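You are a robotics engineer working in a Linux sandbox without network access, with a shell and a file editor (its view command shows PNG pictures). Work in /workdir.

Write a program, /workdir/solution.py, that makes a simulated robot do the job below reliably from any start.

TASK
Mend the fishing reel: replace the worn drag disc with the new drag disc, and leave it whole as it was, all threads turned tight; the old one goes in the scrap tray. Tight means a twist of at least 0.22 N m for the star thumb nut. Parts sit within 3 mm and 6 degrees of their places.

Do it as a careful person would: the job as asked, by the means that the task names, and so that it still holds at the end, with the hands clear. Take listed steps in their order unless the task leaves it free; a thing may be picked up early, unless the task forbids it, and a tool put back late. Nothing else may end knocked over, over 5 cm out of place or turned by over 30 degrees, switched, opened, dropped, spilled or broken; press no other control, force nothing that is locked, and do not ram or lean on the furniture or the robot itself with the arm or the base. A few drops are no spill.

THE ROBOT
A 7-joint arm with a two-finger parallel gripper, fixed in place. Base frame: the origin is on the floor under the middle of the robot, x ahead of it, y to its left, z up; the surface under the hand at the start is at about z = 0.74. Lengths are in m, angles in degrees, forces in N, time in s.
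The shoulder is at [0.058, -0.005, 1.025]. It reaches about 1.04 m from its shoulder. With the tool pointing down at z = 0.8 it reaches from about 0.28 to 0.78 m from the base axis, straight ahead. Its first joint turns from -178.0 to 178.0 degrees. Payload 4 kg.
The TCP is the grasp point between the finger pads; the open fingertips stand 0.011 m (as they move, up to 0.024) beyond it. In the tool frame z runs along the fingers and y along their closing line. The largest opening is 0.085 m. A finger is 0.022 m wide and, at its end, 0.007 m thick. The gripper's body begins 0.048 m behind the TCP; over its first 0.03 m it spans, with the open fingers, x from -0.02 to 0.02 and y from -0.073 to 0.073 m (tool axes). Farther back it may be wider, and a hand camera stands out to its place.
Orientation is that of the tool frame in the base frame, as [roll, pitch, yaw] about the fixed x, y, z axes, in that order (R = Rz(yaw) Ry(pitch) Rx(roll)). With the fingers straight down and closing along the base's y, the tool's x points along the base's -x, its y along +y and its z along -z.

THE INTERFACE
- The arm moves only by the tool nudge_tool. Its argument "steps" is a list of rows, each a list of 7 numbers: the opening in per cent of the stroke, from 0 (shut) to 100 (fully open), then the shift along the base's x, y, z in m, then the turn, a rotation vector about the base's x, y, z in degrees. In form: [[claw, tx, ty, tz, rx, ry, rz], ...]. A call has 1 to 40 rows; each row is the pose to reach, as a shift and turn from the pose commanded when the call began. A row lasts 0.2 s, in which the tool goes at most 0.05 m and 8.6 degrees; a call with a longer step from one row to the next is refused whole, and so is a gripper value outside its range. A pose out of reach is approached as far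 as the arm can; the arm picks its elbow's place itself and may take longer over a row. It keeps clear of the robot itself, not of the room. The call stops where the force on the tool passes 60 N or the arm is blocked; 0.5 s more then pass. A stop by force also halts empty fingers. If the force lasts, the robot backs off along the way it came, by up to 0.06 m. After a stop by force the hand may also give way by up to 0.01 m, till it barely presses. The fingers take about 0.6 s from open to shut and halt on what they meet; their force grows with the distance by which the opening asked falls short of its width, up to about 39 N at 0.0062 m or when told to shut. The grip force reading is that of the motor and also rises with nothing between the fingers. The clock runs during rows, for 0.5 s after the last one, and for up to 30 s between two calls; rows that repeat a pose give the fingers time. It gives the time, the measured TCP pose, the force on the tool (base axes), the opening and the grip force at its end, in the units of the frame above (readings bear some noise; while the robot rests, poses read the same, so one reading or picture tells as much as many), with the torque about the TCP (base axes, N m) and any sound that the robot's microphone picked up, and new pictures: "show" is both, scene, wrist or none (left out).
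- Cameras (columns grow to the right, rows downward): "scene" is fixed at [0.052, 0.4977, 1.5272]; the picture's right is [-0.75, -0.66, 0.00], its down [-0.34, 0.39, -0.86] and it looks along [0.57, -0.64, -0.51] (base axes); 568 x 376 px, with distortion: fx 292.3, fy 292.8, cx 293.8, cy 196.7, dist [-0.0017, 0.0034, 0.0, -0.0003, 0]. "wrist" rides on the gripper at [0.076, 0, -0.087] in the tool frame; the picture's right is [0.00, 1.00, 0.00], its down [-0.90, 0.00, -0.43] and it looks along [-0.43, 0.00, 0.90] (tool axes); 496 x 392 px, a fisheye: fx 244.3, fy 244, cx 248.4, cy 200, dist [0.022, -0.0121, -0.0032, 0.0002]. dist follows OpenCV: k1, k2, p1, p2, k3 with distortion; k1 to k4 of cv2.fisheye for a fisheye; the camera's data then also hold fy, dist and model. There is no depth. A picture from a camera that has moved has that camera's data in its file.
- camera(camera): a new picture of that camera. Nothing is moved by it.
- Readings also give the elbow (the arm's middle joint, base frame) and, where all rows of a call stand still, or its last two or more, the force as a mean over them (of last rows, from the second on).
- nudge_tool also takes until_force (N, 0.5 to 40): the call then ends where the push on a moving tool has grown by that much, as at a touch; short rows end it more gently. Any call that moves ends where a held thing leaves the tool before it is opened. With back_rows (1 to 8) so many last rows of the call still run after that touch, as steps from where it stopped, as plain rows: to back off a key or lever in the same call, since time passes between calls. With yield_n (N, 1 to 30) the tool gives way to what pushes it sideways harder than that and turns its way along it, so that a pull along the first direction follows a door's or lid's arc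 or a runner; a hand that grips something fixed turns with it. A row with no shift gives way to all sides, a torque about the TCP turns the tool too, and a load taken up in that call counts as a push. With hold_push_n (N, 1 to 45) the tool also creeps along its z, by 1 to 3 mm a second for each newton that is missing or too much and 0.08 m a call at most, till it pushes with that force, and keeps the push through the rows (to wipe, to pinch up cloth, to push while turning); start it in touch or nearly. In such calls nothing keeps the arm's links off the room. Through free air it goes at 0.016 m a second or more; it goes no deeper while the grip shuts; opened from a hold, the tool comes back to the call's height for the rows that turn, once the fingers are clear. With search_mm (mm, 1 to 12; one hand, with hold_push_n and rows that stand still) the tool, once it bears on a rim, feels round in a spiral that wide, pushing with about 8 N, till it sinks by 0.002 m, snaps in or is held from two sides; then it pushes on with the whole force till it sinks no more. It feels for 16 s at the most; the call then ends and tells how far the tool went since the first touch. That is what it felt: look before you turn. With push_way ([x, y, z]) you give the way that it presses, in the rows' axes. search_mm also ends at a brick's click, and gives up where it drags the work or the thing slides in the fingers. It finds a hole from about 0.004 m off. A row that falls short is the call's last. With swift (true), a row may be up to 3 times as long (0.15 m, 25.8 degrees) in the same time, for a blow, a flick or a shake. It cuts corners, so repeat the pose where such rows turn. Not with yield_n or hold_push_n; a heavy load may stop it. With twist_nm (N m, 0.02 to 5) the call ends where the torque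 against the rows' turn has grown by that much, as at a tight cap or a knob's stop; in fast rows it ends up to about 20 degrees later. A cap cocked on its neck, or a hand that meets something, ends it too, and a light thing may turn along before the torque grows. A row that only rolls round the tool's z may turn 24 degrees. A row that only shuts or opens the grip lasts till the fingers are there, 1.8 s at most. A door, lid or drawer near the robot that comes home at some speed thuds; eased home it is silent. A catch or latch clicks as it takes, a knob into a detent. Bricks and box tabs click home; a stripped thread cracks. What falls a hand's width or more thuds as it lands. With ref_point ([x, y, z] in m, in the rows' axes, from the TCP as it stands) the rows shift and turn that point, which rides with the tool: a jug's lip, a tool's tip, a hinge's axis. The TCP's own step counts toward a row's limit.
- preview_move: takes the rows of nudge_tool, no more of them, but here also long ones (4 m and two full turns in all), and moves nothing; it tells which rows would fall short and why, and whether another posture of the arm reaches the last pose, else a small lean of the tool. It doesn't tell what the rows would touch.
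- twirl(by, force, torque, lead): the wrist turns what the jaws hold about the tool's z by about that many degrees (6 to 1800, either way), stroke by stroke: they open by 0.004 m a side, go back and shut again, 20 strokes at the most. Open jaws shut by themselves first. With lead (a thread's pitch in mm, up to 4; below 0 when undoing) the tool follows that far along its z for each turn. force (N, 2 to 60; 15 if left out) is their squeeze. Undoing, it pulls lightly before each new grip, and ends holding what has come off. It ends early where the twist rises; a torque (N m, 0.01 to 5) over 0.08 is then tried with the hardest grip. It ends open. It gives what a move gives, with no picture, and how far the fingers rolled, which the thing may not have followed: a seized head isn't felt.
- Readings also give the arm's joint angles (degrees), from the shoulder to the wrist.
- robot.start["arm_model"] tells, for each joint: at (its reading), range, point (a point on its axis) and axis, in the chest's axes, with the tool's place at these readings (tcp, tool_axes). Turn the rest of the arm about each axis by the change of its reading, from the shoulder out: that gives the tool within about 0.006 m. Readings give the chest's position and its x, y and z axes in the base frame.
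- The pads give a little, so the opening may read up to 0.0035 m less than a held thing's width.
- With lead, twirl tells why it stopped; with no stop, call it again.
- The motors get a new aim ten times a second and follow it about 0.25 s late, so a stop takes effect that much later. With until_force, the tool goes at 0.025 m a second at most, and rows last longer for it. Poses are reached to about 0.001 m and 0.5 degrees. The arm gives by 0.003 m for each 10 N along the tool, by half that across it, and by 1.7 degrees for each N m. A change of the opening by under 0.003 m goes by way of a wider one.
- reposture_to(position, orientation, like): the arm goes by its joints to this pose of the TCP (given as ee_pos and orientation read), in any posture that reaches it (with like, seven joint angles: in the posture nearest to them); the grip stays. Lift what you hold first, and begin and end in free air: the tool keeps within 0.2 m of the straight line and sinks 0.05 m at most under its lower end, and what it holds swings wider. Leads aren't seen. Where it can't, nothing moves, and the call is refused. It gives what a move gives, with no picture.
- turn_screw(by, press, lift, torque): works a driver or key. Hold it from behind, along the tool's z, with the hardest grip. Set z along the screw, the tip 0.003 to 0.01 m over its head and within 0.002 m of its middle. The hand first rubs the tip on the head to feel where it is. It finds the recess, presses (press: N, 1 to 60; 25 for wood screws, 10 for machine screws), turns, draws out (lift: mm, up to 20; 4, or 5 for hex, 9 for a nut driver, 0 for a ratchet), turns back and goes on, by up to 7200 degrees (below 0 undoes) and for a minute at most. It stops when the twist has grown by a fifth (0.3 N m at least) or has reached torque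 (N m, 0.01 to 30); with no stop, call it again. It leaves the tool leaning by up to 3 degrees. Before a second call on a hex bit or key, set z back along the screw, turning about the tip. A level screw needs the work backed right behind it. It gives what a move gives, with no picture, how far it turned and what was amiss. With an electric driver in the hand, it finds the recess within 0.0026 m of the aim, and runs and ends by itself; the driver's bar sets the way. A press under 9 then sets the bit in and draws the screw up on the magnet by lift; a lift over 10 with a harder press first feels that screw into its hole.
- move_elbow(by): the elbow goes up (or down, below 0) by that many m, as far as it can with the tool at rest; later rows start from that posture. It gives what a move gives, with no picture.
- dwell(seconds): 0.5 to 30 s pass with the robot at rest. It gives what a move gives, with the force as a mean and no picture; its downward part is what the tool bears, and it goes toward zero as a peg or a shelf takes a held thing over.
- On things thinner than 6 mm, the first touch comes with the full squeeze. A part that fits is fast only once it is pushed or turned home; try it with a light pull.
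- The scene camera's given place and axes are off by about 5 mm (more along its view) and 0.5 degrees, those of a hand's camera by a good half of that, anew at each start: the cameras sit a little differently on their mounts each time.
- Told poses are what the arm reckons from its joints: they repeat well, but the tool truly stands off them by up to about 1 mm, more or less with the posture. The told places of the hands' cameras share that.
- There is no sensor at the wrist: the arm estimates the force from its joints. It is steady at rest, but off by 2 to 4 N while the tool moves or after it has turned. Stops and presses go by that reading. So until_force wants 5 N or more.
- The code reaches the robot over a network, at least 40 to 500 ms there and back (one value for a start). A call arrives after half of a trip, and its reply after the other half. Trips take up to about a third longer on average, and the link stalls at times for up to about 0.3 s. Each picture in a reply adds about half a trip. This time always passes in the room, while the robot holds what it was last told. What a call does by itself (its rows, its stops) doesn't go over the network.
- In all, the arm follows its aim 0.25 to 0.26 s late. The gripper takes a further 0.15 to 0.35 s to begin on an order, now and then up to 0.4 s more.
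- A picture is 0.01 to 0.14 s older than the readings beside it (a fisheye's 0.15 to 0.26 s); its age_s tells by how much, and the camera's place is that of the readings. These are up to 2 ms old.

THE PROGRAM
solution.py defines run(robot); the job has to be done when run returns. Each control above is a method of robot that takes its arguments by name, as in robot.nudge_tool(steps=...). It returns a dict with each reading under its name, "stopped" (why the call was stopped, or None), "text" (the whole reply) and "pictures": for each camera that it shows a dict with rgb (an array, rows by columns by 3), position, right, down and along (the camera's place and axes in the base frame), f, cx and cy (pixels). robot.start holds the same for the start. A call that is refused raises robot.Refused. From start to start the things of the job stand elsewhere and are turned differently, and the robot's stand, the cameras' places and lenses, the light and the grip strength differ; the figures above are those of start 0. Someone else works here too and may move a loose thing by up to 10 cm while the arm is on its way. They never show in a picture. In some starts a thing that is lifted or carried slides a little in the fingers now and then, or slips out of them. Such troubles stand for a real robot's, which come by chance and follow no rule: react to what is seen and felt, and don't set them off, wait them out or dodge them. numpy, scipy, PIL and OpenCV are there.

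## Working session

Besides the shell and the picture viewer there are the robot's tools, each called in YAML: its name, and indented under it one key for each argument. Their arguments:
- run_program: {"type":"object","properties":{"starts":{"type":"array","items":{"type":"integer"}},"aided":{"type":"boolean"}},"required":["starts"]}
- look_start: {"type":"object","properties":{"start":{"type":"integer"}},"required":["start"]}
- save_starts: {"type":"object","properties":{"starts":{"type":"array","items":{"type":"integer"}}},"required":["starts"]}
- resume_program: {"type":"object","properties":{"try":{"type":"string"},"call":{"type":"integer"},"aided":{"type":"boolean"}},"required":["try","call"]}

Start 0 reads:
clock: 0.0
ee_pos: [0.3711, -0.2711, 1.1373]
orientation: [-179.9, 0.0, 180.0]
ft_force: [0.0, 0.0, 0.0]
ft_torque: [0.0, 0.0, 0.0]
finger_gap: 0.0853
finger_force: 0.0
joint angles: [-25.2, 13.6, 21.9, 74.8, -5.0, 92.5, -133.7]
elbow: [0.1488, -0.0482, 1.4329]
chest position: [-0.0, -0.0, 1.0247]
chest axes: [[1.0, -0.0002, 0.0], [0.0002, 1.0, 0.0], [0.0, 0.0, 1.0]]
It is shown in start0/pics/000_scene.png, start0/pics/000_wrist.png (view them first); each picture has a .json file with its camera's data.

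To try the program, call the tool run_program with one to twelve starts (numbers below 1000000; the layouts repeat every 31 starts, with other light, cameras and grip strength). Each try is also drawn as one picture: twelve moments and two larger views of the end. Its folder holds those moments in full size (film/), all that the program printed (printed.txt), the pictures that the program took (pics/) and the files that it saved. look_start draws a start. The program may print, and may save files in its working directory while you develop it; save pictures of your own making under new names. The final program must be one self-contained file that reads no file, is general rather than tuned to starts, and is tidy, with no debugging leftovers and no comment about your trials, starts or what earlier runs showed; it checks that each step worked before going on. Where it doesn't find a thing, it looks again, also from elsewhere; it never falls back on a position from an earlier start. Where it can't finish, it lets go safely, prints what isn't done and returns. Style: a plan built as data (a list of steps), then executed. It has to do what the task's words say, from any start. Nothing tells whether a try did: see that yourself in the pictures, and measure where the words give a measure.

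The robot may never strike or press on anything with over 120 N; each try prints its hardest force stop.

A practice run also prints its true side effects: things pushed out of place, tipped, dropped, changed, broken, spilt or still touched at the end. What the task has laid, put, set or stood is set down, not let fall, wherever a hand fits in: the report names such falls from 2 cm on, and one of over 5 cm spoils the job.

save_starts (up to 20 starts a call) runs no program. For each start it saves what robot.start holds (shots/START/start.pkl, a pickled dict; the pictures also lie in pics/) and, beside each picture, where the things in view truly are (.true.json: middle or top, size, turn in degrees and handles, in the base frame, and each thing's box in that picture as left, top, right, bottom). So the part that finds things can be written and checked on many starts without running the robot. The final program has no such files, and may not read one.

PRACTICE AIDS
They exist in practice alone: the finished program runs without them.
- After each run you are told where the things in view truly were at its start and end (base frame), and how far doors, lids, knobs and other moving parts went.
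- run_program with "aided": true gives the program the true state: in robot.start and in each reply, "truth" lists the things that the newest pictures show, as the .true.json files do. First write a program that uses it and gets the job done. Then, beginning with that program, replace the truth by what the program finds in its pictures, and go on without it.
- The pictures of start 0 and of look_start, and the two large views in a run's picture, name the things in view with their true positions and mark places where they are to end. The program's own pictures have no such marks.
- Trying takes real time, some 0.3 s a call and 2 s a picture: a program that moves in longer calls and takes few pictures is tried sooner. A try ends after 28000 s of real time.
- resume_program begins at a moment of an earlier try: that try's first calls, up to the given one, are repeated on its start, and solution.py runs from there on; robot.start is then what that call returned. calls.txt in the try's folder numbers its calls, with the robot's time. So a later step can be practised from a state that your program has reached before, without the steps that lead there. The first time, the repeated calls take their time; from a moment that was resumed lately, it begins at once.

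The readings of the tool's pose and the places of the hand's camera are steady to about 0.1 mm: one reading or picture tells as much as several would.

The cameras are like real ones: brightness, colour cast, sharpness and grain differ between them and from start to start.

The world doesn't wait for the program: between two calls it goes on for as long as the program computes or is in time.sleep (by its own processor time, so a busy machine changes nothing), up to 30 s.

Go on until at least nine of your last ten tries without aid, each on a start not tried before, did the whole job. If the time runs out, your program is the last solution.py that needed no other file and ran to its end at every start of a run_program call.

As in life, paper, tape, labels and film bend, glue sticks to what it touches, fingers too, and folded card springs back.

```bash
cd /workdir; ls -laR . | head -50; cat start0/pics/*.json; nproc; free -g
```

```text
.:
total 16
drwxr-xr-x  4 agent agent 4096 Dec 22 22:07 .
drwxr-xr-x 22 root  root  4096 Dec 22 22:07 ..
drwxr-xr-x  2 agent agent 4096 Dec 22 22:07 pics
drwxr-xr-x  3 agent agent 4096 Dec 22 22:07 start0

./pics:
total 8
drwxr-xr-x 2 agent agent 4096 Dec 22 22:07 .
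drwxr-xr-x 4 agent agent 4096 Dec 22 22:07 ..

./start0:
total 12
drwxr-xr-x 3 agent agent 4096 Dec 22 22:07 .
drwxr-xr-x 4 agent agent 4096 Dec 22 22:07 ..
drwxr-xr-x 2 agent agent 4096 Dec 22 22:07 pics

./start0/pics:
total 644
drwxr-xr-x 2 agent agent   4096 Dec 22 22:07 .
drwxr-xr-x 3 agent agent   4096 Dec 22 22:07 ..
-rw-r--r-- 1 agent agent    274 Jan  1  1970 000_scene.json
-rw-r--r-- 1 agent agent 386844 Jan  1  1970 000_scene.png
-rw-r--r-- 1 agent agent    272 Jan  1  1970 000_wrist.json
-rw-r--r-- 1 agent agent 252776 Jan  1  1970 000_wrist.png
{"position": [0.052, 0.4977, 1.5272], "right": [-0.7496, -0.6619, 0.0], "down": [-0.3407, 0.3859, -0.8573], "along": [0.5674, -0.6427, -0.5147], "f": 292.3, "cx": 293.8, "cy": 196.7, "fy": 292.8, "dist": [-0.0017, 0.0034, 0.0, -0.0003, 0], "model": "radial", "age_s": 0.084}{"position": [0.295, -0.2707, 1.2239], "right": [0.0014, 1.0, -0.0005], "down": [0.9022, -0.001, 0.4312], "along": [0.4312, -0.0011, -0.9022], "f": 244.3, "cx": 248.4, "cy": 200.0, "fy": 244.0, "dist": [0.022, -0.0121, -0.0032, 0.0002], "model": "fisheye", "age_s": 0.202}2
               total        used        free      shared  buff/cache   available
Mem:               3           0           3           0           0           3
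Swap:              0           0           0
```

View /workdir/start0/pics/000_scene.png

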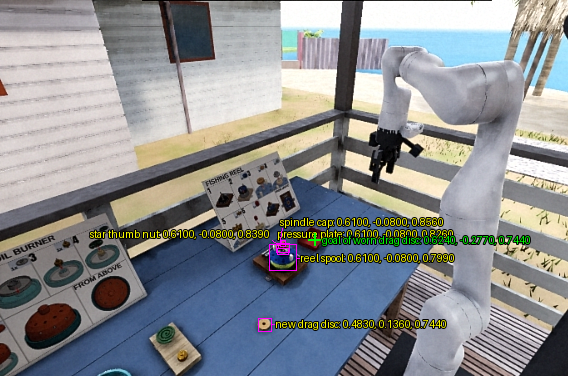

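View /workdir/start0/pics/000_wrist.png

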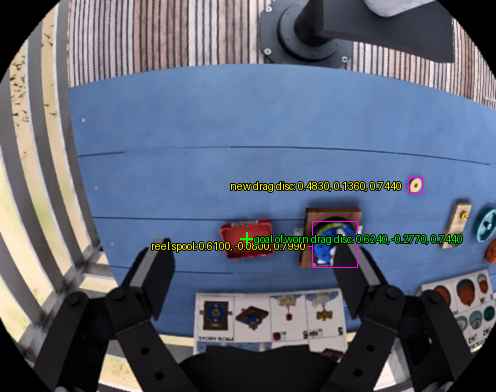

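save_starts:
  starts: [0,1,2,3,4,5,6,7,8,9,10,11,12,13,14,15,16,17,18,19]

```text
shots/0: start.pkl, pics/000_scene.true.json, pics/000_wrist.true.json
shots/1: start.pkl, pics/000_scene.true.json, pics/000_wrist.true.json
shots/2: start.pkl, pics/000_scene.true.json, pics/000_wrist.true.json
shots/3: start.pkl, pics/000_scene.true.json, pics/000_wrist.true.json
shots/4: start.pkl, pics/000_scene.true.json, pics/000_wrist.true.json
shots/5: start.pkl, pics/000_scene.true.json, pics/000_wrist.true.json
shots/6: start.pkl, pics/000_scene.true.json, pics/000_wrist.true.json
shots/7: start.pkl, pics/000_scene.true.json, pics/000_wrist.true.json
shots/8: start.pkl, pics/000_scene.true.json, pics/000_wrist.true.json
shots/9: start.pkl, pics/000_scene.true.json, pics/000_wrist.true.json
shots/10: start.pkl, pics/000_scene.true.json, pics/000_wrist.true.json
shots/11: start.pkl, pics/000_scene.true.json, pics/000_wrist.true.json
shots/12: start.pkl, pics/000_scene.true.json, pics/000_wrist.true.json
shots/13: start.pkl, pics/000_scene.true.json, pics/000_wrist.true.json
shots/14: start.pkl, pics/000_scene.true.json, pics/000_wrist.true.json
shots/15: start.pkl, pics/000_scene.true.json, pics/000_wrist.true.json
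shots/16: start.pkl, pics/000_scene.true.json, pics/000_wrist.true.json
shots/17: start.pkl, pics/000_scene.true.json, pics/000_wrist.true.json
shots/18: start.pkl, pics/000_scene.true.json, pics/000_wrist.true.json
shots/19: start.pkl, pics/000_scene.true.json, pics/000_wrist.true.json
```

```bash
cd /workdir; ls -R shots | head -30; cat shots/0/pics/*.true.json; python3 -c "
import pickle
d=pickle.load(open('shots/0/start.pkl','rb'))
for k,v in d.items():
    if k!='pictures': print(k,v)
for k,v in d['pictures'].items():
    print(k,{a:(b if a!='rgb' else b.shape) for a,b in v.items()})
"; python3 -V; pip list 2>/dev/null
```

```text
shots:
0
1
10
11
12
13
14
15
16
17
18
19
2
3
4
5
6
7
8
9

shots/0:
pics
start.pkl

shots/0/pics:
000_scene.json
000_scene.png
000_scene.true.json
{"time_s": 0.0, "things": [{"name": "reel spool", "centre": [0.61, -0.08, 0.799], "size": [0.1, 0.1, 0.05], "yaw": -90.0, "tilt": 0, "foot_top_z": [0.774, 0.824], "handles": [[0.61, -0.08, 0.807]], "box": [269, 244, 296, 270]}, {"name": "new drag disc", "centre": [0.483, 0.136, 0.744], "size": [0.038, 0.036, 0.009], "yaw": -70.0, "tilt": 0, "foot_top_z": [0.74, 0.749], "box": [258, 318, 271, 331]}, {"name": "pressure plate", "centre": [0.61, -0.08, 0.826], "size": [0.038, 0.036, 0.013], "yaw": -90.0, "tilt": 0, "foot_top_z": [0.82, 0.833], "box": [277, 248, 288, 254]}, {"name": "star thumb nut", "centre": [0.61, -0.08, 0.839], "size": [0.046, 0.043, 0.012], "yaw": -90.0, "tilt": 0, "foot_top_z": [0.833, 0.845], "box": [276, 243, 289, 252]}, {"name": "spindle cap", "centre": [0.61, -0.08, 0.856], "size": [0.016, 0.016, 0.015], "yaw": -90.0, "tilt": 0, "foot_top_z": [0.849, 0.864], "box": [280, 240, 285, 246]}, {"name": "reel scrap", "top": [0.624, -0.277, 0.744], "size": [0.109, 0.084], "yaw": -81.0}]}{"time_s":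 0.0, "things": [{"name": "reel spool", "centre": [0.61, -0.08, 0.799], "size": [0.1, 0.1, 0.05], "yaw": -90.0, "tilt": 0, "foot_top_z": [0.774, 0.824], "handles": [[0.61, -0.08, 0.807]], "box": [312, 221, 357, 267]}, {"name": "new drag disc", "centre": [0.483, 0.136, 0.744], "size": [0.038, 0.036, 0.009], "yaw": -70.0, "tilt": 0, "foot_top_z": [0.74, 0.749], "box": [408, 177, 422, 192]}, {"name": "pressure plate", "centre": [0.61, -0.08, 0.826], "size": [0.038, 0.036, 0.013], "yaw": -90.0, "tilt": 0, "foot_top_z": [0.82, 0.833]}, {"name": "star thumb nut", "centre": [0.61, -0.08, 0.839], "size": [0.046, 0.043, 0.012], "yaw": -90.0, "tilt": 0, "foot_top_z": [0.833, 0.845]}, {"name": "spindle cap", "centre": [0.61, -0.08, 0.856], "size": [0.016, 0.016, 0.015], "yaw": -90.0, "tilt": 0, "foot_top_z": [0.849, 0.864]}, {"name": "reel scrap", "top": [0.624, -0.277, 0.744], "size": [0.109, 0.084], "yaw": -81.0}]}stopped None
text clock: 0.0
ee_pos: [0.3711, -0.2711, 1.1373]
orientation: [-179.9, 0.0, 180.0]
ft_force: [0.0, 0.0, 0.0]
ft_torque: [0.0, 0.0, 0.0]
finger_gap: 0.0853
finger_force: 0.0
joint angles: [-25.2, 13.6, 21.9, 74.8, -5.0, 92.5, -133.7]
elbow: [0.1488, -0.0482, 1.4329]
chest position: [-0.0, -0.0, 1.0247]
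chest axes: [[1.0, -0.0002, 0.0], [0.0002, 1.0, 0.0], [0.0, 0.0, 1.0]]
clock 0.0
ee_pos [0.3711, -0.2711, 1.1373]
orientation [-179.9, 0.0, 180.0]
ft_force [0.0, 0.0, 0.0]
ft_torque [0.0, 0.0, 0.0]
finger_gap 0.0853
finger_force 0.0
joint angles [-25.2, 13.6, 21.9, 74.8, -5.0, 92.5, -133.7]
elbow [0.1488, -0.0482, 1.4329]
chest position [-0.0, -0.0, 1.0247]
chest axes [[1.0, -0.0002, 0.0], [0.0002, 1.0, 0.0], [0.0, 0.0, 1.0]]
arm_model {'at': [-25.15, 13.59, 21.92, 74.77, -5.02, 92.51, -133.72], 'range': [[-175.0, 175.0], [-126.0, 126.0], [-175.0, 175.0], [2.0, 145.0], [-175.0, 175.0], [-117.0, 117.0], [-175.0, 175.0]], 'point': [[0.06, 0.0, -0.1284], [0.0577, -0.0049, 0.0], [0.0998, -0.0316, 0.2045], [0.1491, -0.0483, 0.4084], [0.2976, -0.1944, 0.4172], [0.3709, -0.2708, 0.422], [0.3711, -0.2709, 0.2546]], 'axis': [[0.0, 0.0, 1.0], [0.425, 0.9052, 0.0], [-0.2127, 0.0999, -0.972], [0.7228, 0.6855, -0.0877], [-0.6903, 0.7221, -0.0451], [0.7228, 0.691, -0.0003], [-0.0006, 0.001, 1.0]], 'slides': [False, False, False, False, False, False, False], 'tcp': [0.3712, -0.271, 0.1125], 'tool_axes': [[-1.0, 0.0002, -0.0006], [0.0002, 1.0, -0.001], [0.0006, -0.001, -1.0]]}
scene {'position': array([0.052 , 0.4977, 1.5272]), 'right': array([-0.7496, -0.6619,  0.    ]), 'down': array([-0.3407,  0.3859, -0.8573]), 'along': array([ 0.5674, -0.6427, -0.5147]), 'f': 292.3, 'cx': 293.8, 'cy': 196.7, 'fy': 292.8, 'dist': array([-0.0017,  0.0034,  0.    , -0.0003,  0.    ]), 'model': 'radial', 'age_s': 0.084, 'rgb': (376, 568, 3)}
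wrist {'position': array([ 0.295 , -0.2707,  1.2239]), 'right': array([ 1.4e-03,  1.0e+00, -5.0e-04]), 'down': array([ 0.9022, -0.001 ,  0.4312]), 'along': array([ 0.4312, -0.0011, -0.9022]), 'f': 244.3, 'cx': 248.4, 'cy': 200.0, 'fy': 244.0, 'dist': array([ 0.022 , -0.0121, -0.0032,  0.0002]), 'model': 'fisheye', 'age_s': 0.202, 'rgb': (392, 496, 3)}
Python 3.13.15
```

save_starts:
  starts: [20,21,22,23,24,25,26,27,28,29,30,31,32,33,34,35,36,37,38,39]

```text
shots/20: start.pkl, pics/000_scene.true.json, pics/000_wrist.true.json
shots/21: start.pkl, pics/000_scene.true.json, pics/000_wrist.true.json
shots/22: start.pkl, pics/000_scene.true.json, pics/000_wrist.true.json
shots/23: start.pkl, pics/000_scene.true.json, pics/000_wrist.true.json
shots/24: start.pkl, pics/000_scene.true.json, pics/000_wrist.true.json
shots/25: start.pkl, pics/000_scene.true.json, pics/000_wrist.true.json
shots/26: start.pkl, pics/000_scene.true.json, pics/000_wrist.true.json
shots/27: start.pkl, pics/000_scene.true.json, pics/000_wrist.true.json
shots/28: start.pkl, pics/000_scene.true.json, pics/000_wrist.true.json
shots/29: start.pkl, pics/000_scene.true.json, pics/000_wrist.true.json
shots/30: start.pkl, pics/000_scene.true.json, pics/000_wrist.true.json
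shots/31: start.pkl, pics/000_scene.true.json, pics/000_wrist.true.json
shots/32: start.pkl, pics/000_scene.true.json, pics/000_wrist.true.json
shots/33: start.pkl, pics/000_scene.true.json, pics/000_wrist.true.json
shots/34: start.pkl, pics/000_scene.true.json, pics/000_wrist.true.json
shots/35: start.pkl, pics/000_scene.true.json, pics/000_wrist.true.json
shots/36: start.pkl, pics/000_scene.true.json, pics/000_wrist.true.json
shots/37: start.pkl, pics/000_scene.true.json, pics/000_wrist.true.json
shots/38: start.pkl, pics/000_scene.true.json, pics/000_wrist.true.json
shots/39: start.pkl, pics/000_scene.true.json, pics/000_wrist.true.json
```

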